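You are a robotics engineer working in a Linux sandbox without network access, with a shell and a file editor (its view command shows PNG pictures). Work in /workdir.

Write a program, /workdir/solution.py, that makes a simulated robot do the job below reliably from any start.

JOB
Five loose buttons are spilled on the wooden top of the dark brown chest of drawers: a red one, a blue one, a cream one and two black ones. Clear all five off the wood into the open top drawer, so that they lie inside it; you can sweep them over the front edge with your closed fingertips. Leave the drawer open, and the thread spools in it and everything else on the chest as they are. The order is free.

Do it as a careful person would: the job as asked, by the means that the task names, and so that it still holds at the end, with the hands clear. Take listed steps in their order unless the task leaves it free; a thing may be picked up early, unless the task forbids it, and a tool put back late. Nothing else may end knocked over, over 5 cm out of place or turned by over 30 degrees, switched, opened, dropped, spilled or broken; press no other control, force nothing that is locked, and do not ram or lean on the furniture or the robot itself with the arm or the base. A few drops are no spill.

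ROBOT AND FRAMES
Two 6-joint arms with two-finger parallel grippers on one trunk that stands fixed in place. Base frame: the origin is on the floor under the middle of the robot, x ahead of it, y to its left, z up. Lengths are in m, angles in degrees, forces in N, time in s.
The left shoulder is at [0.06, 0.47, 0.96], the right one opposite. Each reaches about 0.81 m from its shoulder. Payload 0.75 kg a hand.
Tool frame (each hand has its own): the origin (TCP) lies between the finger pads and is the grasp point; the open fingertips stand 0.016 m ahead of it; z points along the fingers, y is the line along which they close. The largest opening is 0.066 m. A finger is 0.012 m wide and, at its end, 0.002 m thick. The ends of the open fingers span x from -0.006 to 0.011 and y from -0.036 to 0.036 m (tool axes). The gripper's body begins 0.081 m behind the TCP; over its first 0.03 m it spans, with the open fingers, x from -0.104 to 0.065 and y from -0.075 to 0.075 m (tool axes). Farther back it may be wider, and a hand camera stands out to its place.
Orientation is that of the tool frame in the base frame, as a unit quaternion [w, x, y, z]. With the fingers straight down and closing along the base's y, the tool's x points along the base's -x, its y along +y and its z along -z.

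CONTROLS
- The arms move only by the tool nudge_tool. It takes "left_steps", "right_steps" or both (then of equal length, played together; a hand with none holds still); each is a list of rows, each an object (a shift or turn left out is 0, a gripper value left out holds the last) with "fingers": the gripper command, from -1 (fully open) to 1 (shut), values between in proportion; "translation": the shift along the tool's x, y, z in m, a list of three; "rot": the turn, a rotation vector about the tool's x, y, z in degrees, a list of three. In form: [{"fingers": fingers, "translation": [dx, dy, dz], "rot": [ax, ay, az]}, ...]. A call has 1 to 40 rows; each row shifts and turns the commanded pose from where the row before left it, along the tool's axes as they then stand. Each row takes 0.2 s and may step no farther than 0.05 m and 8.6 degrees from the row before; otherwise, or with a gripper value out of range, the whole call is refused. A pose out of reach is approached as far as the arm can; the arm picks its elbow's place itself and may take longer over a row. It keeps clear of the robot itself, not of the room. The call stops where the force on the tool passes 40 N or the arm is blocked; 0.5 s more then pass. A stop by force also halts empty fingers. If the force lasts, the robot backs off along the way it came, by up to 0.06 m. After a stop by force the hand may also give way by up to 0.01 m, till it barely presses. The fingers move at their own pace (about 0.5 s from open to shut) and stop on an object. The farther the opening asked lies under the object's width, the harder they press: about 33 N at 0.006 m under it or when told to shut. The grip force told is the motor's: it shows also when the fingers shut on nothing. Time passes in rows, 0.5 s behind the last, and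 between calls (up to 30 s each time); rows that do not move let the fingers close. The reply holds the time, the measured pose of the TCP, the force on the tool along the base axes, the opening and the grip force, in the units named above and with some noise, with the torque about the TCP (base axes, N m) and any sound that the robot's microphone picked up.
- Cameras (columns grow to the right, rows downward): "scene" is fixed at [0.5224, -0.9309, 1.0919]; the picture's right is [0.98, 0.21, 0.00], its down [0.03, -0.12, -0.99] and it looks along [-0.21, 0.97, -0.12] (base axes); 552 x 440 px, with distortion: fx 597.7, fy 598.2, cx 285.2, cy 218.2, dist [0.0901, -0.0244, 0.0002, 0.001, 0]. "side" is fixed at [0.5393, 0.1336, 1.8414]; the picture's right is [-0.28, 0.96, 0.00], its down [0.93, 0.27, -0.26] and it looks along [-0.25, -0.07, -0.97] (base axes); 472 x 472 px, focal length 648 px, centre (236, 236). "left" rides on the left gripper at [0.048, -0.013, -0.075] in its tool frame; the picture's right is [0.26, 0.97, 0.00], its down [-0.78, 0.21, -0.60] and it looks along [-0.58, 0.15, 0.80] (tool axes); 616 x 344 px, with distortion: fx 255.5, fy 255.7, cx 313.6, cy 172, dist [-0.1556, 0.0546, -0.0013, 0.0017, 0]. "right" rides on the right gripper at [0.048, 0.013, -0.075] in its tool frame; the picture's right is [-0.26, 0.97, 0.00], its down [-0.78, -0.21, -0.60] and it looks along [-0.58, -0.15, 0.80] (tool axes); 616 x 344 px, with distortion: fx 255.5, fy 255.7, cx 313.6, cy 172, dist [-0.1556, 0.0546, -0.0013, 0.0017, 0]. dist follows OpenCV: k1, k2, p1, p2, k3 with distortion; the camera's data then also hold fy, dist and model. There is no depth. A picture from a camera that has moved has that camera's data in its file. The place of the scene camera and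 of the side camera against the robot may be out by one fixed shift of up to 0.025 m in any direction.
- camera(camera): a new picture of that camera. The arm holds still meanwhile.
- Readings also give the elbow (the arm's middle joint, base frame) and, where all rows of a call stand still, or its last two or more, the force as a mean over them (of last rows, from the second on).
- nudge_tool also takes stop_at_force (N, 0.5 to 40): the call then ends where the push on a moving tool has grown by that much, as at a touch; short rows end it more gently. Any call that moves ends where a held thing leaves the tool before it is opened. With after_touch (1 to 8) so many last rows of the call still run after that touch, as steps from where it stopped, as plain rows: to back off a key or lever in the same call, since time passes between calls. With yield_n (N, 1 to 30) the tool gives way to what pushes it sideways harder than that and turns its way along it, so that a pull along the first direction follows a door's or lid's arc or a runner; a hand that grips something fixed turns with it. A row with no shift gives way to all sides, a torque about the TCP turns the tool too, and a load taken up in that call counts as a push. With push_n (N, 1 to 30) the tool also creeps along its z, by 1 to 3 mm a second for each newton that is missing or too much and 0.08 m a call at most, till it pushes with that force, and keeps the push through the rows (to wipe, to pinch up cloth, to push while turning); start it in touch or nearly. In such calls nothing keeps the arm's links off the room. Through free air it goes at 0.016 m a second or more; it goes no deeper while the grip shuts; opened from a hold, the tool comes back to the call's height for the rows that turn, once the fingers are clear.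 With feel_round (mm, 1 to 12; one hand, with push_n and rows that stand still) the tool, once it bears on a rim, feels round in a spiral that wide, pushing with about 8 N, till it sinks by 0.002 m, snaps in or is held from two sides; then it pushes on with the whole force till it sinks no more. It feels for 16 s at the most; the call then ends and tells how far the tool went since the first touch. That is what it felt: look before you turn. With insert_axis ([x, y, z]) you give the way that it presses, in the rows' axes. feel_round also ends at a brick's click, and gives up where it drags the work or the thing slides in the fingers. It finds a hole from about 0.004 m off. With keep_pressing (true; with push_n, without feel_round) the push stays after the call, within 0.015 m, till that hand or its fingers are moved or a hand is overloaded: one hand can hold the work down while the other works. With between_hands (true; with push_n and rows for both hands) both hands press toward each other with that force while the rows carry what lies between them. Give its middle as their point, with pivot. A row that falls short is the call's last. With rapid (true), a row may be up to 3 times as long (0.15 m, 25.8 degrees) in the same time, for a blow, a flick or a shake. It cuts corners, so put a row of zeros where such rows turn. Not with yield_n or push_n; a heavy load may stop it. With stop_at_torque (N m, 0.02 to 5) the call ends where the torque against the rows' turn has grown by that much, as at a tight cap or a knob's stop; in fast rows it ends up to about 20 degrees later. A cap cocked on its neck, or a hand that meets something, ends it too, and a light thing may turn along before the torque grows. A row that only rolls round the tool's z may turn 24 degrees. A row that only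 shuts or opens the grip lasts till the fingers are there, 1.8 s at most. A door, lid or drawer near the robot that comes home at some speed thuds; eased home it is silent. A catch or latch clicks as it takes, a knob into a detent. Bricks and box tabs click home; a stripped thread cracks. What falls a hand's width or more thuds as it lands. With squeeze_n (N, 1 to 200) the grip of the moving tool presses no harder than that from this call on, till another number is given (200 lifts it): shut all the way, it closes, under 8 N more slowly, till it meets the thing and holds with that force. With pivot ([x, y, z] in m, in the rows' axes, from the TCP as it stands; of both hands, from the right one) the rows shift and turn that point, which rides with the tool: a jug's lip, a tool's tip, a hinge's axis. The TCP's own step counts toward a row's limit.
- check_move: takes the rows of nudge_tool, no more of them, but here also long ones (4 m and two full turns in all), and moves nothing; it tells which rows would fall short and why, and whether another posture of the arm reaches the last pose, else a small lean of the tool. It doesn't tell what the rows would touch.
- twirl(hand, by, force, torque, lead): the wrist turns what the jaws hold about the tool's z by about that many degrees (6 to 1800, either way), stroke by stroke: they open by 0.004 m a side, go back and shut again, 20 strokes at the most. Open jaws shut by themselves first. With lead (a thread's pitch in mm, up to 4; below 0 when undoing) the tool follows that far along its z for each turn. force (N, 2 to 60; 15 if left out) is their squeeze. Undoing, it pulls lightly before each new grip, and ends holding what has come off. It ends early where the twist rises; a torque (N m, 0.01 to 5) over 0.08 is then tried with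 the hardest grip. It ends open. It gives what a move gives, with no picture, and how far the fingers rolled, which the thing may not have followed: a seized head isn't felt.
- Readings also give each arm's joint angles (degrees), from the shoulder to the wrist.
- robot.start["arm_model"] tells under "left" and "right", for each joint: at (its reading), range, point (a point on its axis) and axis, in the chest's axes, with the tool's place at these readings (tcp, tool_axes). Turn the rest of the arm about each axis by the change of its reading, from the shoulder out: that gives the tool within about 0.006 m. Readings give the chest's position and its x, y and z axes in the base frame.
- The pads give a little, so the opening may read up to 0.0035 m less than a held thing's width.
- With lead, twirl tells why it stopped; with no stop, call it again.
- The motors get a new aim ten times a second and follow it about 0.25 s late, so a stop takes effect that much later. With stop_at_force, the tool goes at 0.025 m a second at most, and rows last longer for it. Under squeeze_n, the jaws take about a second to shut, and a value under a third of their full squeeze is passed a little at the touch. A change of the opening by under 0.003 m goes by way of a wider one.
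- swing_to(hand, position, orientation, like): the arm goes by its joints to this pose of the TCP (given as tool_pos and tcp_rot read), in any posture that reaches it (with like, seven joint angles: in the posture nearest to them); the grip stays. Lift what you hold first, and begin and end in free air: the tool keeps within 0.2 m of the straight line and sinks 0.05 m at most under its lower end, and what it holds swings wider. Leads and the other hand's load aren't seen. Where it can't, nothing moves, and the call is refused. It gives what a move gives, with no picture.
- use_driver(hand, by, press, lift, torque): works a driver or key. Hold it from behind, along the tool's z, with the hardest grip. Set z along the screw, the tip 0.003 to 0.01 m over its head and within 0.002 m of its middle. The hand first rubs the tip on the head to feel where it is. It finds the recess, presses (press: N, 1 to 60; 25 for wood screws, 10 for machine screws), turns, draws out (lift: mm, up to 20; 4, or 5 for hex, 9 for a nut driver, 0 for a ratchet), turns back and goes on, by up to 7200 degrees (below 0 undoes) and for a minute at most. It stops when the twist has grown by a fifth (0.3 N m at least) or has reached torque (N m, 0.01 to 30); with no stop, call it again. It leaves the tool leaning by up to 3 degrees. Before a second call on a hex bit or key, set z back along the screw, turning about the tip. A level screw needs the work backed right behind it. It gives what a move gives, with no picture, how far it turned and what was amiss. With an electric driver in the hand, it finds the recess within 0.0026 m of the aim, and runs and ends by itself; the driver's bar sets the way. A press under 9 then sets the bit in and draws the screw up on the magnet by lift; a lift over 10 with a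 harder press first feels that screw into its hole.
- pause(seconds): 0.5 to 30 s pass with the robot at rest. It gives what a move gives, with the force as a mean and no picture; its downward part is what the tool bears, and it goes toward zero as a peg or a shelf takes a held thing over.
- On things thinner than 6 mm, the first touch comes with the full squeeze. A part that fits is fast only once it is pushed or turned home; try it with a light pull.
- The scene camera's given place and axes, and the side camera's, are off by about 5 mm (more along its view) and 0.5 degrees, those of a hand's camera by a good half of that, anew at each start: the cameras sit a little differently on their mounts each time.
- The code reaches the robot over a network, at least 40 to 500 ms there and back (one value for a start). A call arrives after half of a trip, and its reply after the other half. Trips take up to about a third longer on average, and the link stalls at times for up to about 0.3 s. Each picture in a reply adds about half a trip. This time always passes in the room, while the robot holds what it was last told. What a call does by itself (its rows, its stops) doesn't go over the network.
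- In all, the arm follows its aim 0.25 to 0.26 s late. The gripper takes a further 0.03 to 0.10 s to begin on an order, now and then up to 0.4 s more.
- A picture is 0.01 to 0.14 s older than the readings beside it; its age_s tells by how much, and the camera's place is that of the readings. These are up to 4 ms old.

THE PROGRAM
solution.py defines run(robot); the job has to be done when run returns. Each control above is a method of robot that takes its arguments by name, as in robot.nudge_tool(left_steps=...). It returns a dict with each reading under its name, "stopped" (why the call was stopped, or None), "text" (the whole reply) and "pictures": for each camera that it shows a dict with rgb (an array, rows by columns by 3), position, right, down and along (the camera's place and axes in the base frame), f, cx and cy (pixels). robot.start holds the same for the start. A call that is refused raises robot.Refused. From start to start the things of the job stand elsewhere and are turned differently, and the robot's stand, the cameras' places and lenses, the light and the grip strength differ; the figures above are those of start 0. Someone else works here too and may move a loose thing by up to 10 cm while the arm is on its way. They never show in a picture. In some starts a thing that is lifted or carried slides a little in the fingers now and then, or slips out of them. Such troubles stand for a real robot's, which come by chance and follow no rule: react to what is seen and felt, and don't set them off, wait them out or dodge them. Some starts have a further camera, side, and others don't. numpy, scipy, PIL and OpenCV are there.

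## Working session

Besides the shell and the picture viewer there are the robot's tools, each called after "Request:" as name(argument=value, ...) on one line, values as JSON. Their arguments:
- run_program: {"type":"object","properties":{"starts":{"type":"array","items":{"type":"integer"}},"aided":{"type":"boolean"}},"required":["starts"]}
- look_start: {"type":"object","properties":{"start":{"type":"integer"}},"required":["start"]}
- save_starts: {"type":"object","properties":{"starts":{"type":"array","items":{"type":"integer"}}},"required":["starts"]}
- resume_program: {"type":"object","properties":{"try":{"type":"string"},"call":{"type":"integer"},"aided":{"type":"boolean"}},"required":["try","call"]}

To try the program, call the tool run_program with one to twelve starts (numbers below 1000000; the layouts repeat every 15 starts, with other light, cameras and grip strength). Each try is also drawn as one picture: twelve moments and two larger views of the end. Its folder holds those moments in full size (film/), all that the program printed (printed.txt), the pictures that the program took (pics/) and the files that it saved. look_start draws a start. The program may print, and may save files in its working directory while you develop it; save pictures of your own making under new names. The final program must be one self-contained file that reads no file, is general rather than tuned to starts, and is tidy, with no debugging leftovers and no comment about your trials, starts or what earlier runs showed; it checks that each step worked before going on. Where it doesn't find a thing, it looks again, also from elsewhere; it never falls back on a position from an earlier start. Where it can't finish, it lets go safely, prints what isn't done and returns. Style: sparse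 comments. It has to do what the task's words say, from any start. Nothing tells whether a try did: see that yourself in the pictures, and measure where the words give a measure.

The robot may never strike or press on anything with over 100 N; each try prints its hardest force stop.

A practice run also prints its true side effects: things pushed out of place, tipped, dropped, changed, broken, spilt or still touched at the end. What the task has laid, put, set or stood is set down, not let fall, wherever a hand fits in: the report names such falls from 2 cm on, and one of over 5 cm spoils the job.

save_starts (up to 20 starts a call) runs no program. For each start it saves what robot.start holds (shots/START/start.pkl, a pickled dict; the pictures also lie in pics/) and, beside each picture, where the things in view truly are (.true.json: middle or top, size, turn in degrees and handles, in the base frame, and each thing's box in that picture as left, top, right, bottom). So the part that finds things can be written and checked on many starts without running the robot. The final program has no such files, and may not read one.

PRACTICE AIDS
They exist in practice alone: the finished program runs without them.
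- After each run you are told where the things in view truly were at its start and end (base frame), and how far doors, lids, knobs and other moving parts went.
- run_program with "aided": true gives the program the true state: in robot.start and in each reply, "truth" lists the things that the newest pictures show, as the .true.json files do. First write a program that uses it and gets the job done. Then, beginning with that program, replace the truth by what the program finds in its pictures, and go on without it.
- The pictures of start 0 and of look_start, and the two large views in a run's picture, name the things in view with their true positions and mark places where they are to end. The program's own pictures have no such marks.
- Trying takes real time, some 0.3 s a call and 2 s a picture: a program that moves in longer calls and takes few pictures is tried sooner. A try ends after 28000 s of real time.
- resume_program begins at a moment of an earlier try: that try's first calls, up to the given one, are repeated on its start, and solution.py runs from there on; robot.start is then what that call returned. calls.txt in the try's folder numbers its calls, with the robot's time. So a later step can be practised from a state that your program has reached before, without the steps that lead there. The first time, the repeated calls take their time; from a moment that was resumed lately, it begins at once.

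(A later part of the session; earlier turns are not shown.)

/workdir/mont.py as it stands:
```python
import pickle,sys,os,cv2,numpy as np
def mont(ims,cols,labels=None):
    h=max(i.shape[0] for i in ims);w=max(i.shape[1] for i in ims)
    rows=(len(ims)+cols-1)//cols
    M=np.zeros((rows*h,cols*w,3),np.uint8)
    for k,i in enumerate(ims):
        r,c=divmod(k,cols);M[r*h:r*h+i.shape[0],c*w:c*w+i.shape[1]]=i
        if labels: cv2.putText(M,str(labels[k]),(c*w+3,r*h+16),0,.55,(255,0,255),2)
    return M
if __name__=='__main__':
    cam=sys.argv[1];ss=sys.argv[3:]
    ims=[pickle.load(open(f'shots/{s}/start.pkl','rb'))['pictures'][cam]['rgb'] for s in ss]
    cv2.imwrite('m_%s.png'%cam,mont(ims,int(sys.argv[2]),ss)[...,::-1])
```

View /workdir/runs/002_start0/film.png

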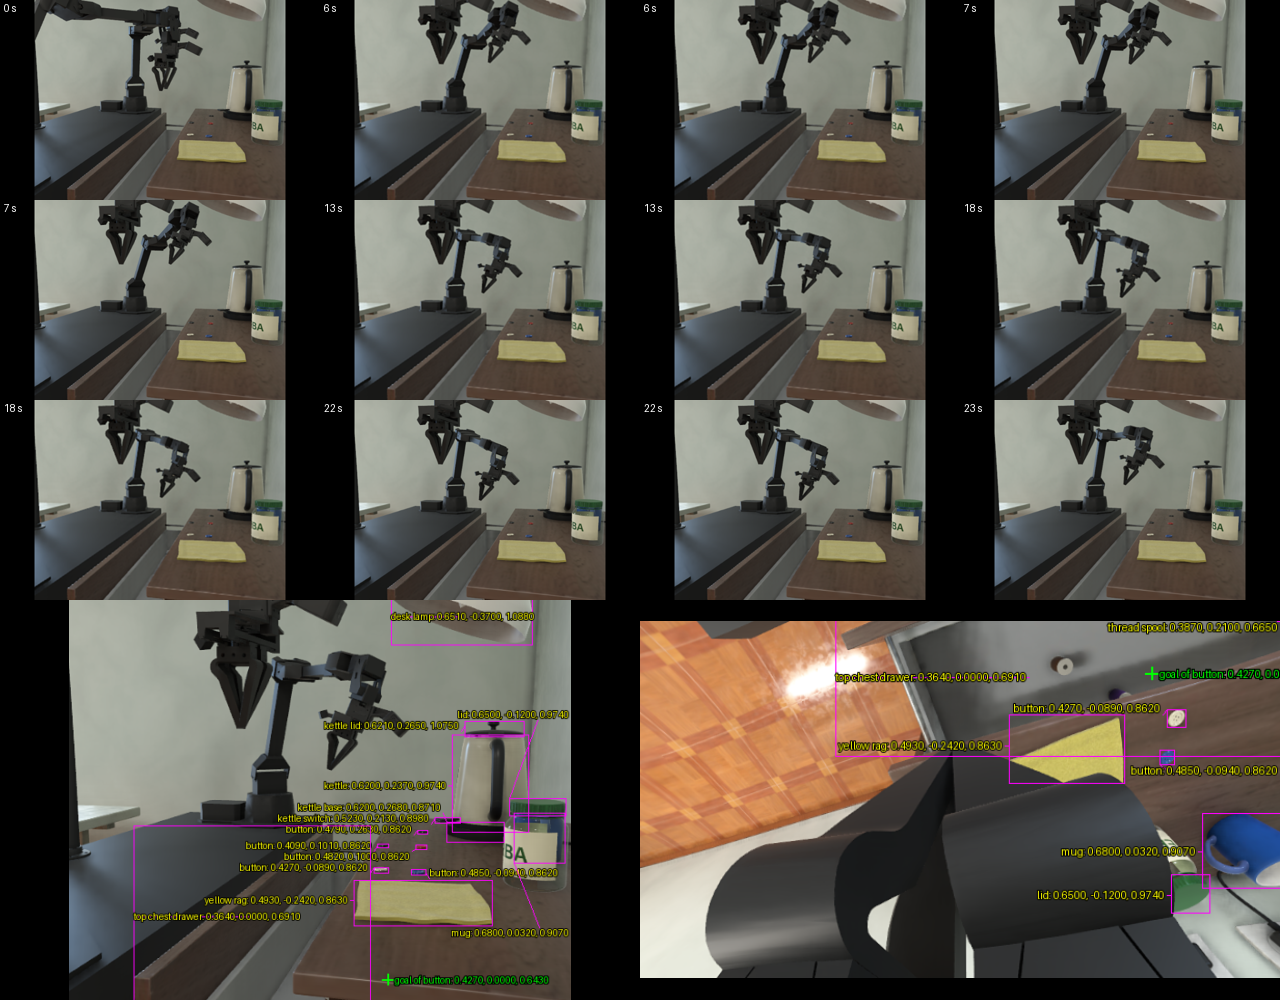

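```bash
cd /workdir; python3 -c "
import pickle
L=pickle.load(open('runs/002_start0/log.pkl','rb'))
for i in (5,7,11): print(i,L[i][:3]); print({k:v for k,v in L[i][4].items() if k not in('truth','pictures','text') and not k.startswith('right')}); print(L[i][4]['text'][:300],'...',L[i][4]['text'][-400:])
print(L[6][4].keys())
"
```

```text
5 ('go', '', array([0.33, 0.1 , 1.1 ]))
{'stopped': None, 't': 6.1, 'left_tool_pos': [0.3282, 0.1019, 1.1011], 'left_tcp_rot': [-0.169, 0.0, 0.986, -0.003], 'left_force': [-17.8, 19.9, -14.1], 'left_ft_torque': [-0.19, -0.24, 0.1], 'left_gripper_width': 0.0, 'left_gripper_force': 25.8, 'left_joint angles': [47.6, 34.9, 0.0, 32.0, 17.8, 124.9, 56.4], 'left_elbow': [0.2091, 0.307, 1.172], "left joints allow a turn about the tool's z of": [230.0, -110.0], 'chest position': [-0.0, -0.0001, 0.96], 'chest axes': [[1.0, 0.0, 0.0], [0.0, 1.0, 0.0], [0.0, 0.0, 1.0]]}
t: 6.1
left_tool_pos: [0.3282, 0.1019, 1.1011]
left_tcp_rot: [-0.169, 0.0, 0.986, -0.003]
left_force: [-17.8, 19.9, -14.1]
left_ft_torque: [-0.19, -0.24, 0.1]
left_gripper_width: 0.0
left_gripper_force: 25.8
left_joint angles: [47.6, 34.9, 0.0, 32.0, 17.8, 124.9, 56.4]
left_elbow: [0.2091, 0.307, 1. ... .002, 1.0, 0.005]
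right_force: [9.8, 5.2, 4.9]
right_ft_torque: [0.1, -0.34, -0.04]
right_gripper_width: 0.0
right_gripper_force: 22.2
right_joint angles: [26.4, -16.7, 0.0, 100.2, 0.6, 96.4, 26.6]
right_elbow: [0.0339, -0.483, 1.264]
left joints allow a turn about the tool's z of: [230.0, -110.0]
chest position: [-0.0, -0.0001, 0.96]
chest axes: [[1.0, 0.0, 0.0], [0.0, 1.0, 0.0], [0.0, 0.0, 1.0]]
7 ('go', '', array([0.42, 0.  , 1.  ]))
{'stopped': None, 't': 7.1, 'left_tool_pos': [0.3319, 0.1003, 1.0959], 'left_tcp_rot': [-0.167, 0.029, 0.986, -0.003], 'left_force': [-16.2, 19.6, -12.0], 'left_ft_torque': [0.07, 0.2, -0.06], 'left_gripper_width': 0.0, 'left_gripper_force': 25.6, 'left_joint angles': [47.7, 36.3, 0.0, 30.5, 17.2, 125.4, 52.7], 'left_elbow': [0.2119, 0.3028, 1.1661], 'left hand out of reach, approached as far as the arm can': 'row 1 (row 1: joint 5 at its end (1 is at the shoulder); short by 0.008 m and 4.0 degrees)', "left joints allow a turn about the tool's z of": [220.0, -120.0], 'chest position': [-0.0, -0.0001, 0.96], 'chest axes': [[1.0, 0.0, 0.0], [0.0, 1.0, 0.0], [0.0, 0.0, 1.0]]}
t: 7.1
left_tool_pos: [0.3319, 0.1003, 1.0959]
left_tcp_rot: [-0.167, 0.029, 0.986, -0.003]
left_force: [-16.2, 19.6, -12.0]
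left_ft_torque: [0.07, 0.2, -0.06]
left_gripper_width: 0.0
left_gripper_force: 25.6
left_joint angles: [47.7, 36.3, 0.0, 30.5, 17.2, 125.4, 52.7]
left_elbow: [0.2119, 0.3028,  ... 002, 1.0, 0.005]
right_force: [8.9, 5.0, 3.3]
right_ft_torque: [0.06, -0.31, -0.02]
right_gripper_width: 0.0
right_gripper_force: 23.0
right_joint angles: [26.4, -16.7, 0.0, 100.2, 0.6, 96.4, 26.6]
right_elbow: [0.0339, -0.483, 1.264]
left joints allow a turn about the tool's z of: [220.0, -120.0]
chest position: [-0.0, -0.0001, 0.96]
chest axes: [[1.0, 0.0, 0.0], [0.0, 1.0, 0.0], [0.0, 0.0, 1.0]]
11 ('go', '', array([0.45, 0.  , 0.91]))
{'stopped': None, 't': 8.8, 'left_tool_pos': [0.3085, 0.1251, 1.0017], 'left_tcp_rot': [-0.174, 0.028, 0.984, 0.005], 'left_force': [14.5, -15.2, 2.1], 'left_ft_torque': [0.07, 0.21, -0.01], 'left_gripper_width': 0.0, 'left_gripper_force': 25.5, 'left_joint angles': [47.7, 23.1, 0.0, 71.4, 14.2, 99.9, 45.0], 'left_elbow': [0.1759, 0.342, 1.2128], "left joints allow a turn about the tool's z of": [220.0, -130.0], 'chest position': [-0.0, -0.0001, 0.96], 'chest axes': [[1.0, 0.0, 0.0], [0.0, 1.0, 0.0], [0.0, 0.0, 1.0]]}
t: 8.8
left_tool_pos: [0.3085, 0.1251, 1.0017]
left_tcp_rot: [-0.174, 0.028, 0.984, 0.005]
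left_force: [14.5, -15.2, 2.1]
left_ft_torque: [0.07, 0.21, -0.01]
left_gripper_width: 0.0
left_gripper_force: 25.5
left_joint angles: [47.7, 23.1, 0.0, 71.4, 14.2, 99.9, 45.0]
left_elbow: [0.1759, 0.342, 1.21 ... .002, 1.0, 0.005]
right_force: [7.9, 5.3, 3.2]
right_ft_torque: [0.02, -0.3, -0.04]
right_gripper_width: 0.0
right_gripper_force: 22.7
right_joint angles: [26.4, -16.7, 0.0, 100.2, 0.6, 96.4, 26.6]
right_elbow: [0.0339, -0.483, 1.264]
left joints allow a turn about the tool's z of: [220.0, -130.0]
chest position: [-0.0, -0.0001, 0.96]
chest axes: [[1.0, 0.0, 0.0], [0.0, 1.0, 0.0], [0.0, 0.0, 1.0]]
dict_keys(['stopped', 'text', 'taken', 'truth', 'pictures'])
```

```bash
cd /workdir; python3 -c "
import cv2,glob
from mont import mont
f=sorted(glob.glob('runs/002_start0/pics/*left.png'))
cv2.imwrite('v.png',mont([cv2.imread(x) for x in f[1:5]],2,[x[-12:] for x in f[1:5]]))"
```

```text
(no output)
```

View /workdir/v.png

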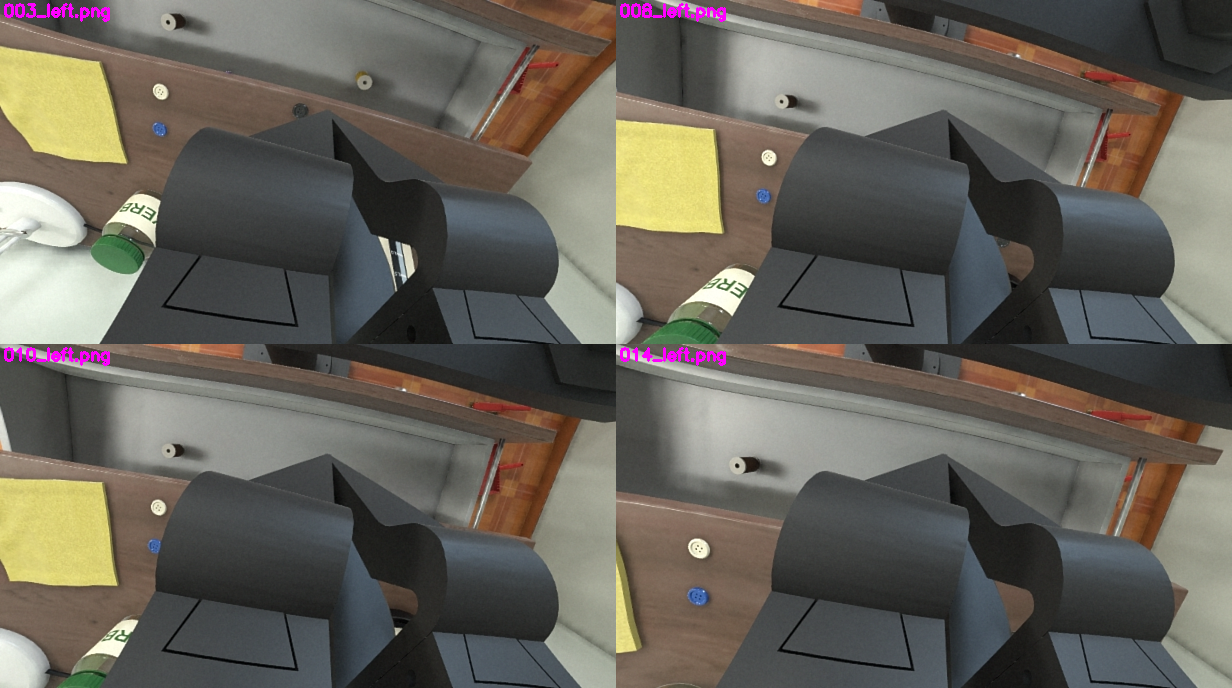

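```bash
cd /workdir; cat > dev.py <<'E'
import numpy as np,pickle,json,glob,cv2,os
from scipy.spatial.transform import Rotation as Rot
from scipy.optimize import least_squares
np.set_printoptions(precision=4,suppress=True,linewidth=170)
def q2R(q): return Rot.from_quat([q[1],q[2],q[3],q[0]]).as_matrix()
def camR(p): return np.array([p['right'],p['down'],p['along']]).T
def proj(p,X,R=None,c=None):
    R=camR(p) if R is None else R; c=np.array(p['position']) if c is None else c
    x=(np.atleast_2d(X)-c)@R;a=x[:,0]/x[:,2];b=x[:,1]/x[:,2]
    k1,k2,p1,p2,k3=p.get('dist',[0]*5);r=a*a+b*b;g=1+k1*r+k2*r*r+k3*r**3
    return np.c_[p['cx']+p['f']*(a*g+2*p1*a*b+p2*(r+2*a*a)),p['cy']+p.get('fy',p['f'])*(b*g+p1*(r+2*b*b)+2*p2*a*b)]
E
cat > e1.py <<'E'
from dev import *
for s in sorted(map(int,os.listdir('shots'))):
    d=pickle.load(open(f'shots/{s}/start.pkl','rb'))
    for cam in('left','right'):
        p=d['pictures'][cam];T=json.load(open(f'shots/{s}/pics/000_{cam}.true.json'))['things']
        P=[];U=[]
        for t in T:
            if t['name'] in('button','thread spool','lid') and 'box' in t:
                b=t['box']
                if b[0]>0 and b[1]>0 and b[2]<616 and b[3]<344: P.append(t['centre']);U.append([(b[0]+b[2])/2,(b[1]+b[3])/2])
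        if len(P)<3: print(s,cam,'few');continue
        P=np.array(P);U=np.array(U)
        tcp=np.array(d[cam+'_tool_pos'])
        def f(x):
            E=Rot.from_rotvec(x[:3]).as_matrix()
            return np.r_[(proj(p,P,E@camR(p),tcp+x[3:]+E@(p['position']-tcp))-U).ravel(),x[3:]/.01]
        r=least_squares(f,np.zeros(6),loss='soft_l1')
        Rt=q2R(d[cam+'_tcp_rot'])
        print(s,cam,len(P),'rot',np.degrees(r.x[:3]).round(1),'tcp mm',(r.x[3:]*1e3).round(0),'res',np.abs(r.fun[:-3]).round(1).max(),'f',p['f'],p['cx'],p['cy'],p['dist'][:2],Rt.T@(p['position']-tcp), p['rgb'].shape)
E
python3 e1.py
```

```text
0 left 7 rot [-3.1  0.1  0.1] tcp mm [-5.  2. -2.] res 8.4 f 255.5 313.6 172.0 [-0.1556  0.0546] [ 0.048  -0.0134 -0.074 ] (344, 616, 3)
0 right 5 rot [ 1.6  0.5 -2.5] tcp mm [-1. -1. -5.] res 4.5 f 255.5 313.6 172.0 [-0.1556  0.0546] [ 0.0482  0.0123 -0.0747] (344, 616, 3)
1 left few
1 right 4 rot [5.  3.5 1.4] tcp mm [-3.  1.  1.] res 0.2 f 255.5 313.6 172.0 [-0.1556  0.0546] [ 0.0477  0.0127 -0.0748] (344, 616, 3)
3 left 3 rot [ 3.6 -2.  -1.5] tcp mm [ 9.  3. -3.] res 0.2 f 255.5 313.6 172.0 [-0.1556  0.0546] [ 0.0485 -0.0121 -0.0739] (344, 616, 3)
3 right 3 rot [-2.1 -5.8 -3.2] tcp mm [-4.  5.  2.] res 0.8 f 255.5 313.6 172.0 [-0.1556  0.0546] [ 0.0477  0.0133 -0.0745] (344, 616, 3)
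4 left 3 rot [ 1.3 -2.3  0.6] tcp mm [ 0. -0.  0.] res 0.1 f 255.5 313.6 172.0 [-0.1556  0.0546] [ 0.0486 -0.0119 -0.0741] (344, 616, 3)
4 right 4 rot [-0.9 -2.3  1.6] tcp mm [ 0.  4. -1.] res 6.1 f 255.5 313.6 172.0 [-0.1556  0.0546] [ 0.048   0.0135 -0.075 ] (344, 616, 3)
5 left 4 rot [-0.4  1.7  0.1] tcp mm [-1.  1.  1.] res 0.2 f 255.5 313.6 172.0 [-0.1556  0.0546] [ 0.0477 -0.0117 -0.0741] (344, 616, 3)
5 right 4 rot [2.3 2.1 1.4] tcp mm [-1.  1.  3.] res 0.3 f 255.5 313.6 172.0 [-0.1556  0.0546] [ 0.0477  0.0131 -0.0748] (344, 616, 3)
6 left few
6 right 3 rot [-4.9  0.8  1.5] tcp mm [ 8. -8.  1.] res 0.2 f 255.5 313.6 172.0 [-0.1556  0.0546] [ 0.0479  0.0128 -0.0751] (344, 616, 3)
7 left few
7 right 6 rot [-0.9  2.7 -0.4] tcp mm [ 9.  2. -5.] res 2.2 f 255.5 313.6 172.0 [-0.1556  0.0546] [ 0.0487  0.0134 -0.075 ] (344, 616, 3)
8 left 5 rot [-1.7  1.1  3. ] tcp mm [5. 0. 2.] res 1.6 f 255.5 313.6 172.0 [-0.1556  0.0546] [ 0.0486 -0.0123 -0.0741] (344, 616, 3)
8 right 3 rot [-1.2 -1.5  5.2] tcp mm [-0. -1.  1.] res 0.2 f 255.5 313.6 172.0 [-0.1556  0.0546] [ 0.0481  0.0133 -0.075 ] (344, 616, 3)
9 left 4 rot [ 0.9  0.  -0.2] tcp mm [-8.  5. 10.] res 4.0 f 255.5 313.6 172.0 [-0.1556  0.0546] [ 0.0479 -0.0131 -0.0734] (344, 616, 3)
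9 right few
10 left 4 rot [-2.4  2.4  1.5] tcp mm [ 1. -4.  0.] res 0.2 f 255.5 313.6 172.0 [-0.1556  0.0546] [ 0.048  -0.0134 -0.074 ] (344, 616, 3)
10 right few
11 left 7 rot [ 0.9 -0.  -2.5] tcp mm [3. 1. 5.] res 9.3 f 255.5 313.6 172.0 [-0.1556  0.0546] [ 0.0486 -0.0137 -0.0738] (344, 616, 3)
11 right 5 rot [-2.3 -1.6 -2.1] tcp mm [-1. -1. -3.] res 5.9 f 255.5 313.6 172.0 [-0.1556  0.0546] [ 0.0485  0.0123 -0.075 ] (344, 616, 3)
12 left 5 rot [-5.2  1.7  1.5] tcp mm [1. 0. 4.] res 1.8 f 255.5 313.6 172.0 [-0.1556  0.0546] [ 0.0488 -0.0127 -0.0741] (344, 616, 3)
12 right few
13 left 4 rot [-0.4 -0.9  3. ] tcp mm [ 3. -3.  1.] res 0.3 f 255.5 313.6 172.0 [-0.1556  0.0546] [ 0.0484 -0.0122 -0.0744] (344, 616, 3)
13 right 6 rot [1.5 1.7 2.4] tcp mm [-0. -2.  0.] res 0.5 f 255.5 313.6 172.0 [-0.1556  0.0546] [ 0.0483  0.0132 -0.075 ] (344, 616, 3)
14 left 6 rot [ 0.5 -5.4  0.9] tcp mm [-10.  -1.  -3.] res 3.9 f 255.5 313.6 172.0 [-0.1556  0.0546] [ 0.0476 -0.0129 -0.0744] (344, 616, 3)
14 right 3 rot [-0.5  2.2  2.4] tcp mm [ 5. -4.  2.] res 0.3 f 255.5 313.6 172.0 [-0.1556  0.0546] [ 0.0481  0.0127 -0.0745] (344, 616, 3)
15 left 5 rot [-2.2  2.1  0.1] tcp mm [ 0. -1.  2.] res 0.4 f 255.5 313.6 172.0 [-0.1556  0.0546] [ 0.0479 -0.0121 -0.0739] (344, 616, 3)
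15 right 5 rot [ 0.8  2.3 -1.6] tcp mm [-2. -3. -4.] res 0.4 f 255.5 313.6 172.0 [-0.1556  0.0546] [ 0.0476  0.0132 -0.0749] (344, 616, 3)
16 left 3 rot [ 4.6 -1.   1.5] tcp mm [-2.  2.  2.] res 0.9 f 255.5 313.6 172.0 [-0.1556  0.0546] [ 0.0485 -0.0135 -0.0743] (344, 616, 3)
16 right 3 rot [4.2 3.4 0.2] tcp mm [-4.  4.  2.] res 0.2 f 255.5 313.6 172.0 [-0.1556  0.0546] [ 0.0488  0.0128 -0.0751] (344, 616, 3)
17 left 4 rot [-0.1  2.6 -2.9] tcp mm [ 7.  5. -0.] res 2.1 f 255.5 313.6 172.0 [-0.1556  0.0546] [ 0.0478 -0.0131 -0.0741] (344, 616, 3)
17 right 5 rot [-1.  -2.5  1.5] tcp mm [-2.  4.  5.] res 0.6 f 255.5 313.6 172.0 [-0.1556  0.0546] [ 0.0483  0.0125 -0.0751] (344, 616, 3)
18 left 6 rot [ 4.6 -3.6  0.1] tcp mm [ 2. -7.  3.] res 1.9 f 255.5 313.6 172.0 [-0.1556  0.0546] [ 0.0474 -0.013  -0.0741] (344, 616, 3)
18 right few
19 left 4 rot [ 0.9 -0.9  0.7] tcp mm [-0. -1.  4.] res 0.3 f 255.5 313.6 172.0 [-0.1556  0.0546] [ 0.0472 -0.0123 -0.074 ] (344, 616, 3)
19 right 3 rot [-1.6 -3.   1.4] tcp mm [-7. 12. -3.] res 5.3 f 255.5 313.6 172.0 [-0.1556  0.0546] [ 0.0475  0.0129 -0.0751] (344, 616, 3)
```

```bash
cd /workdir; cat > head.py <<'E'
import numpy as np, pickle
from scipy.spatial.transform import Rotation as Rot
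np.set_printoptions(precision=4,suppress=True,linewidth=200)
LOG=[]
def q2R(q): return Rot.from_quat([q[1],q[2],q[3],q[0]]).as_matrix()
DOWN=np.diag([-1.,1,-1])
def orient(yaw,tilt=0,tdir=180):
    t=np.radians(tdir)
    ax=np.array([-np.sin(t),np.cos(t),0])
    return Rot.from_rotvec(ax*np.radians(tilt)).as_matrix()@Rot.from_euler('z',yaw,degrees=True).as_matrix()@DOWN
TIP=np.array([.0025,0,.016])
class Arm:
    def __init__(s,robot,side):
        s.r=robot;s.side=side;s.read(robot.start);s.cp=s.p.copy();s.cR=s.R.copy();s.g=1
    def read(s,d):
        s.R=q2R(d[s.side+'_tcp_rot']);s.p=np.array(d[s.side+'_tool_pos']);s.d=d
    @property
    def tip(s): return s.p+s.R@TIP
    def go(s,p,R=None,**kw):
        R=s.cR if R is None else R
        return s.rel(np.array(p)-R@TIP-s.cp,R,**kw)
    def rel(s,dp,R=None,step=.04,tag='',hold=0,**kw):
        dp=np.array(dp,float);R=s.cR if R is None else R
        rv=Rot.from_matrix(s.cR.T@R).as_rotvec()
        n=max(1,int(np.ceil(max(np.linalg.norm(dp)/step,np.degrees(np.linalg.norm(rv))/8))))
        rows=[];Rc=s.cR
        for i in range(n):
            rows.append(dict(fingers=s.g,translation=list(Rc.T@dp/n),rot=list(np.degrees(rv)/n)))
            Rc=Rc@Rot.from_rotvec(rv/n).as_matrix()
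        rows+=[dict(fingers=s.g)]*hold
        d=s.r.nudge_tool(**{s.side+'_steps':rows},**kw)
        s.cp=s.cp+dp;s.cR=R;s.read(d)
        ex={k:v for k,v in d.items() if k not in('text','truth','pictures','stopped','t') and not k.startswith(('left_','right_','chest')) and 'allow' not in k}
        print(tag,'cmd',(s.cp+R@TIP).round(4),'tip',s.tip.round(4),'dR',np.degrees(Rot.from_matrix(s.R@R.T).as_rotvec()).round(1),'F',d[s.side+'_force'],d['stopped'],'t',d['t'],ex)
        if d['stopped'] or any('reach' in k for k in d): s.cp=s.p.copy();s.cR=s.R.copy()
        LOG.append(('go',s.side,tag,s.cp,R,d))
        return d
    def pic(s,cam=None):
        d=s.r.camera(camera=cam or s.side);LOG.append(('pic',s.side,cam or s.side,s.d,d))
        if 'truth' in d: print('   pic',cam or s.side,[t['centre'] for t in d['truth'] if t['name']=='button'] if isinstance(d['truth'],list) else d['truth'])
        return d
def save(): pickle.dump(LOG,open('log.pkl','wb'))
E
cat head.py - > solution.py <<'E'
def run(robot):
    L=Arm(robot,'left');R=Arm(robot,'right')
    R.go([.25,-.45,1.1],orient(0))
    L.go([.38,.1,1.05],orient(0));L.pic();L.pic('scene');L.pic('side')
    L.go([.42,.1,1.03],orient(-45));L.pic()
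    L.go([.42,.1,1.0],orient(-90));L.pic();L.pic('scene');L.pic('side')
    O=orient(-90,10,180)
    L.go([.505,.1,.93],O);L.pic()
    L.go([.505,.1,.885],O);L.pic()
    L.rel([0,0,0],hold=4,push_n=2,tag='press')
    L.rel([0,0,0],hold=4,push_n=2,tag='press')
    L.pic();L.pic('scene')
    for i in range(7):
        L.rel([-.02,0,0],step=.005,push_n=2,tag='sweep');L.pic()
    L.rel([0,0,.05]);L.pic()
    save()
E
```

```text
(no output)
```

Request:
run_program(starts=[0], aided=true)

```text
start 0: the program ran to its end; ended at 27 s after 35 calls; force stops 0; side effects: none; picture: runs/003_start0/film.png
truly, at the start (base frame, m): button middle [0.427, -0.089, 0.862], turned 151.0 degrees; top chest drawer inside top [0.427, 0.0, 0.643], turned -90.0 degrees; button middle [0.482, 0.1, 0.862], turned -56.0 degrees; button middle [0.485, -0.094, 0.862], turned -110.0 degrees; button middle [0.409, 0.101, 0.862], turned -102.0 degrees; button middle [0.479, 0.263, 0.862], turned -5.0 degrees; yellow rag middle [0.493, -0.242, 0.863], its own corners [[0.404, -0.17, 0.863], [0.422, -0.327, 0.863], [0.578, -0.312, 0.866], [0.561, -0.156, 0.863]], 100% lying open; kettle switch middle [0.523, 0.213, 0.898], turned to 0.0 degrees (shut 0.0, open 14.0); lid middle [0.65, -0.12, 0.974], turned -90.0 degrees; kettle lid middle [0.621, 0.265, 1.075], turned to -0.0 degrees (shut 0.0, open 82.0); yerba jar middle [0.65, -0.12, 0.919], turned -90.0 degrees; top chest drawer middle [0.364, 0.0, 0.691], slid to 0.18 (shut 0.0, open 0.343); kettle middle [0.62, 0.237, 0.974], turned -90.0 degrees; thread spool middle [0.367, -0.17, 0.665], turned -120.0 degrees; thread spool middle [0.457, -0.06, 0.665], turned 78.0 degrees; mug middle [0.68, 0.032, 0.907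], turned -90.0 degrees
truly, at the end (base frame, m): button middle [0.427, -0.089, 0.862], turned 151.0 degrees; top chest drawer inside top [0.427, 0.0, 0.643], turned -90.0 degrees; button middle [0.497, 0.004, 0.862], turned -57.0 degrees; button middle [0.485, -0.094, 0.862], turned -110.0 degrees; button middle [0.343, 0.111, 0.644], turned -121.0 degrees; button middle [0.479, 0.263, 0.862], turned -5.0 degrees; kettle switch middle [0.523, 0.213, 0.898], turned to 0.0 degrees (shut 0.0, open 14.0); top chest drawer middle [0.364, 0.0, 0.691], slid to 0.18 (shut 0.0, open 0.343); thread spool middle [0.387, 0.21, 0.665], turned 95.0 degrees; kettle middle [0.62, 0.237, 0.974], turned -90.0 degrees; thread spool middle [0.457, -0.06, 0.665], turned 78.0 degrees; kettle base middle [0.62, 0.268, 0.871], turned -90.0 degrees; mug middle [0.68, 0.032, 0.907], turned -90.0 degrees; kettle lid middle [0.621, 0.265, 1.075], turned to -0.0 degrees (shut 0.0, open 82.0); thread spool middle [0.367, -0.17, 0.665], turned -120.0 degrees; yerba jar middle [0.65, -0.12, 0.919], turned -90.0 degrees
truly, parts that move: kettle switch turns from 0 (shut) to 14 (open) degrees: 0 at the start, 0 to 0 on the way, 0 at the end; kettle lid turns from 0 (shut) to 82 (open) degrees: -0 at the start, -0 to -0 on the way, -0 at the end; top chest drawer slides from 0 (shut) to 343 (open) mm: 180 at the start, 180 to 180 on the way, 180 at the end
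.485, -0.094, 0.862], [0.409, 0.101, 0.862], [0.479, 0.263, 0.862]]
press cmd [0.505 0.1   0.885] tip [0.5054 0.0977 0.8807] dR [-0.4 -0.1 -0.3] F [3.8, -5.2, 5.8] None t 13.0 {}
press cmd [0.505 0.1   0.885] tip [0.5074 0.0975 0.8709] dR [-0.3 -0.1 -0.3] F [3.2, -2.7, 5.8] None t 14.6 {}
   pic left [[0.427, -0.089, 0.862], [0.497, 0.004, 0.862], [0.485, -0.094, 0.862], [0.409, 0.101, 0.862], [0.479, 0.263, 0.862]]
   pic scene [[0.427, -0.089, 0.862], [0.497, 0.004, 0.862], [0.485, -0.094, 0.862], [0.409, 0.101, 0.862], [0.479, 0.263, 0.862]]
sweep cmd [0.485 0.1   0.885] tip [0.496  0.1021 0.859 ] dR [ 0.1 -0.5  0. ] F [21.9, -16.3, 5.7] None t 16.4 {}
   pic left [[0.427, -0.089, 0.862], [0.497, 0.004, 0.862], [0.485, -0.094, 0.862], [0.409, 0.101, 0.862], [0.479, 0.263, 0.862]]
sweep cmd [0.465 0.1   0.885] tip [0.4809 0.1043 0.8589] dR [-0.1 -1.   0.2] F [23.0, -15.0, 7.8] None t 17.9 {}
   pic left [[0.427, -0.089, 0.862], [0.497, 0.004, 0.862], [0.485, -0.094, 0.862], [0.409, 0.101, 0.862], [0.479, 0.263, 0.862]]
sweep cmd [0.445 0.1   0.885] tip [0.4636 0.1044 0.859 ] dR [-0.3 -1.3  0.3] F [20.6, -13.8, 6.2] None t 19.5 {}
   pic left [[0.427, -0.089, 0.862], [0.497, 0.004, 0.862], [0.485, -0.094, 0.862], [0.409, 0.101, 0.862], [0.479, 0.263, 0.862]]
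sweep cmd [0.425 0.1   0.885] tip [0.4453 0.1042 0.8589] dR [-0.3 -1.4  0.4] F [20.4, -12.4, 8.3] None t 21.1 {}
   pic left [[0.427, -0.089, 0.862], [0.497, 0.004, 0.862], [0.485, -0.094, 0.862], [0.409, 0.101, 0.862], [0.479, 0.263, 0.862]]
sweep cmd [0.405 0.1   0.885] tip [0.4265 0.104  0.8588] dR [-0.3 -1.6  0.4] F [20.3, -12.3, 7.7] None t 22.7 {}
   pic left [[0.427, -0.089, 0.862], [0.497, 0.004, 0.862], [0.485, -0.094, 0.862], [0.409, 0.101, 0.862], [0.479, 0.263, 0.862]]
sweep cmd [0.385 0.1   0.885] tip [0.4066 0.1034 0.8588] dR [-0.3 -1.7  0.2] F [19.0, -12.5, 10.1] None t 24.2 {}
   pic left [[0.427, -0.089, 0.862], [0.497, 0.004, 0.862], [0.485, -0.094, 0.862], [0.391, 0.102, 0.862], [0.479, 0.263, 0.862]]
sweep cmd [0.365 0.1   0.885] tip [0.3734 0.0983 0.8522] dR [-0.1 -0.3 -0.2] F [4.0, -4.6, 1.1] None t 25.8 {'heard': 'thud'}
   pic left [[0.427, -0.089, 0.862], [0.497, 0.004, 0.862], [0.485, -0.094, 0.862], [0.343, 0.111, 0.644], [0.479, 0.263, 0.862]]
 cmd [0.365 0.1   0.935] tip [0.3692 0.1024 0.8843] dR [1.5 1.  0.1] F [-0.6, 2.0, -8.2] None t 27.0 {}
   pic left [[0.427, -0.089, 0.862], [0.497, 0.004, 0.862], [0.485, -0.094, 0.862], [0.343, 0.111, 0.644], [0.479, 0.263, 0.862]]
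```

```bash
cd /workdir; cat > vp.py <<'E'
import cv2,glob,sys
from mont import mont
run=sorted(glob.glob('runs/'+sys.argv[1]+'*'))[-1];cam=sys.argv[2]
f=sorted(x for x in glob.glob(run+'/pics/*.png') if any(x.endswith(c+'.png') for c in cam.split(',')))
a,b=int(sys.argv[3]),int(sys.argv[4]);f=f[a:b]
cols=int(sys.argv[5]) if len(sys.argv)>5 else 3
ims=[cv2.imread(x) for x in f]
if len(sys.argv)>6:
    x0,y0,x1,y1,s=map(float,sys.argv[6].split(','));ims=[cv2.resize(i[int(y0):int(y1),int(x0):int(x1)],None,fx=s,fy=s,interpolation=cv2.INTER_CUBIC) for i in ims]
cv2.imwrite('v.png',mont(ims,cols,[x.split('/')[-1][:-4] for x in f]))
E
cat $(ls -d runs/* | tail -1)/printed.txt; python3 vp.py 003 left 1 16
```

```text
 cmd [ 0.25 -0.45  1.1 ] tip [ 0.2505 -0.4493  1.0974] dR [ 0.8 -0.1  0.1] F [10.2, 0.7, 7.8] None t 2.6 {}
 cmd [0.38 0.1  1.05] tip [0.3766 0.1024 1.0518] dR [ 0.1 -0.1  0. ] F [-14.9, 16.1, -10.4] None t 3.8 {}
   pic left [[0.427, -0.089, 0.862], [0.482, 0.1, 0.862], [0.485, -0.094, 0.862], [0.409, 0.101, 0.862], [0.479, 0.263, 0.862]]
   pic scene [[0.427, -0.089, 0.862], [0.482, 0.1, 0.862], [0.485, -0.094, 0.862], [0.409, 0.101, 0.862], [0.479, 0.263, 0.862]]
   pic side [[0.427, -0.089, 0.862], [0.482, 0.1, 0.862], [0.485, -0.094, 0.862], [0.409, 0.101, 0.862], [0.479, 0.263, 0.862]]
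 cmd [0.42 0.1  1.03] tip [0.4194 0.0998 1.0326] dR [-0.  -0.1  0.3] F [-19.2, 19.9, -11.6] None t 6.3 {}
   pic left [[0.427, -0.089, 0.862], [0.482, 0.1, 0.862], [0.485, -0.094, 0.862], [0.409, 0.101, 0.862], [0.479, 0.263, 0.862]]
 cmd [0.42 0.1  1.  ] tip [0.422  0.0995 0.9864] dR [1.2 1.2 0.5] F [22.1, -21.2, 7.3] None t 8.3 {}
   pic left [[0.427, -0.089, 0.862], [0.482, 0.1, 0.862], [0.485, -0.094, 0.862], [0.409, 0.101, 0.862], [0.479, 0.263, 0.862]]
   pic scene [[0.427, -0.089, 0.862], [0.482, 0.1, 0.862], [0.485, -0.094, 0.862], [0.409, 0.101, 0.862], [0.479, 0.263, 0.862]]
   pic side [[0.427, -0.089, 0.862], [0.482, 0.1, 0.862], [0.485, -0.094, 0.862], [0.409, 0.101, 0.862], [0.479, 0.263, 0.862]]
 cmd [0.505 0.1   0.93 ] tip [0.4999 0.1008 0.9305] dR [0.2 0.8 0. ] F [-18.7, 17.9, -3.9] None t 10.1 {}
   pic left [[0.427, -0.089, 0.862], [0.482, 0.1, 0.862], [0.485, -0.094, 0.862], [0.409, 0.101, 0.862], [0.479, 0.263, 0.862]]
 cmd [0.505 0.1   0.885] tip [0.5045 0.0984 0.8894] dR [-0.3 -0.1 -0.3] F [3.2, -3.8, 6.0] None t 11.2 {}
   pic left [[0.427, -0.089, 0.862], [0.49, 0.046, 0.862], [0.485, -0.094, 0.862], [0.409, 0.101, 0.862], [0.479, 0.263, 0.862]]
press cmd [0.505 0.1   0.885] tip [0.5054 0.0977 0.8807] dR [-0.4 -0.1 -0.3] F [3.8, -5.2, 5.8] None t 13.0 {}
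press cmd [0.505 0.1   0.885] tip [0.5074 0.0975 0.8709] dR [-0.3 -0.1 -0.3] F [3.2, -2.7, 5.8] None t 14.6 {}
   pic left [[0.427, -0.089, 0.862], [0.497, 0.004, 0.862], [0.485, -0.094, 0.862], [0.409, 0.101, 0.862], [0.479, 0.263, 0.862]]
   pic scene [[0.427, -0.089, 0.862], [0.497, 0.004, 0.862], [0.485, -0.094, 0.862], [0.409, 0.101, 0.862], [0.479, 0.263, 0.862]]
sweep cmd [0.485 0.1   0.885] tip [0.496  0.1021 0.859 ] dR [ 0.1 -0.5  0. ] F [21.9, -16.3, 5.7] None t 16.4 {}
   pic left [[0.427, -0.089, 0.862], [0.497, 0.004, 0.862], [0.485, -0.094, 0.862], [0.409, 0.101, 0.862], [0.479, 0.263, 0.862]]
sweep cmd [0.465 0.1   0.885] tip [0.4809 0.1043 0.8589] dR [-0.1 -1.   0.2] F [23.0, -15.0, 7.8] None t 17.9 {}
   pic left [[0.427, -0.089, 0.862], [0.497, 0.004, 0.862], [0.485, -0.094, 0.862], [0.409, 0.101, 0.862], [0.479, 0.263, 0.862]]
sweep cmd [0.445 0.1   0.885] tip [0.4636 0.1044 0.859 ] dR [-0.3 -1.3  0.3] F [20.6, -13.8, 6.2] None t 19.5 {}
   pic left [[0.427, -0.089, 0.862], [0.497, 0.004, 0.862], [0.485, -0.094, 0.862], [0.409, 0.101, 0.862], [0.479, 0.263, 0.862]]
sweep cmd [0.425 0.1   0.885] tip [0.4453 0.1042 0.8589] dR [-0.3 -1.4  0.4] F [20.4, -12.4, 8.3] None t 21.1 {}
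   pic left [[0.427, -0.089, 0.862], [0.497, 0.004, 0.862], [0.485, -0.094, 0.862], [0.409, 0.101, 0.862], [0.479, 0.263, 0.862]]
sweep cmd [0.405 0.1   0.885] tip [0.4265 0.104  0.8588] dR [-0.3 -1.6  0.4] F [20.3, -12.3, 7.7] None t 22.7 {}
   pic left [[0.427, -0.089, 0.862], [0.497, 0.004, 0.862], [0.485, -0.094, 0.862], [0.409, 0.101, 0.862], [0.479, 0.263, 0.862]]
sweep cmd [0.385 0.1   0.885] tip [0.4066 0.1034 0.8588] dR [-0.3 -1.7  0.2] F [19.0, -12.5, 10.1] None t 24.2 {}
   pic left [[0.427, -0.089, 0.862], [0.497, 0.004, 0.862], [0.485, -0.094, 0.862], [0.391, 0.102, 0.862], [0.479, 0.263, 0.862]]
sweep cmd [0.365 0.1   0.885] tip [0.3734 0.0983 0.8522] dR [-0.1 -0.3 -0.2] F [4.0, -4.6, 1.1] None t 25.8 {'heard': 'thud'}
   pic left [[0.427, -0.089, 0.862], [0.497, 0.004, 0.862], [0.485, -0.094, 0.862], [0.343, 0.111, 0.644], [0.479, 0.263, 0.862]]
 cmd [0.365 0.1   0.935] tip [0.3692 0.1024 0.8843] dR [1.5 1.  0.1] F [-0.6, 2.0, -8.2] None t 27.0 {}
   pic left [[0.427, -0.089, 0.862], [0.497, 0.004, 0.862], [0.485, -0.094, 0.862], [0.343, 0.111, 0.644], [0.479, 0.263, 0.862]]
```

View /workdir/v.png

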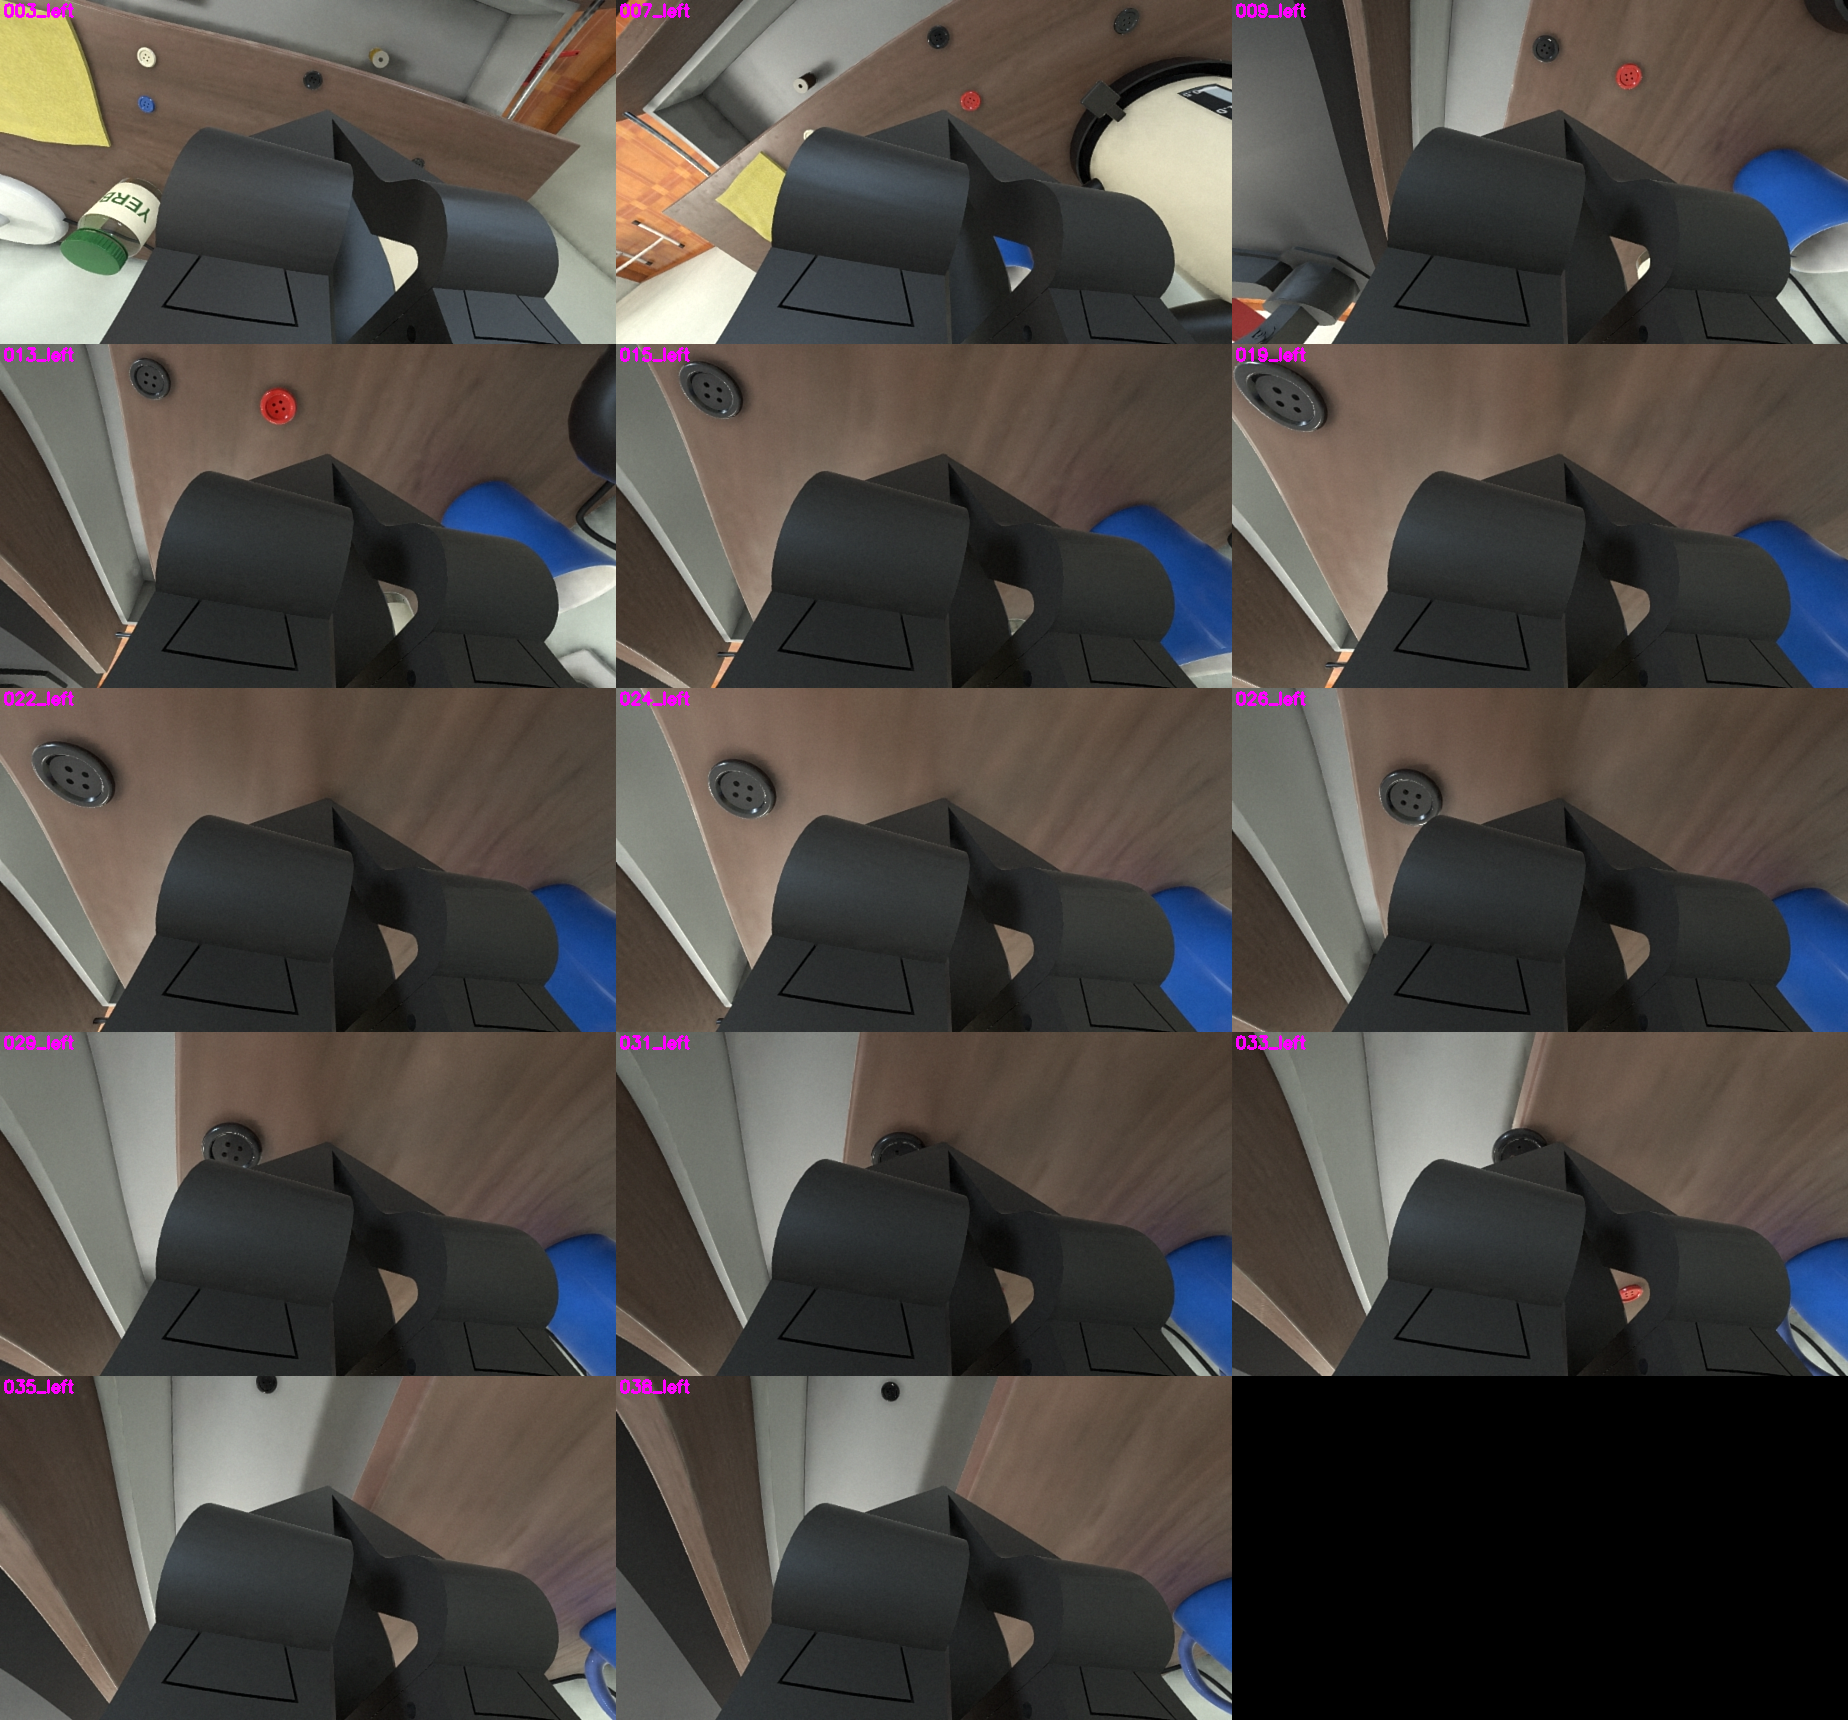

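```bash
cd /workdir; python3 vp.py 003 scene,side 2 7 3 0,0,552,472,1.15
```

```text
(no output)
```

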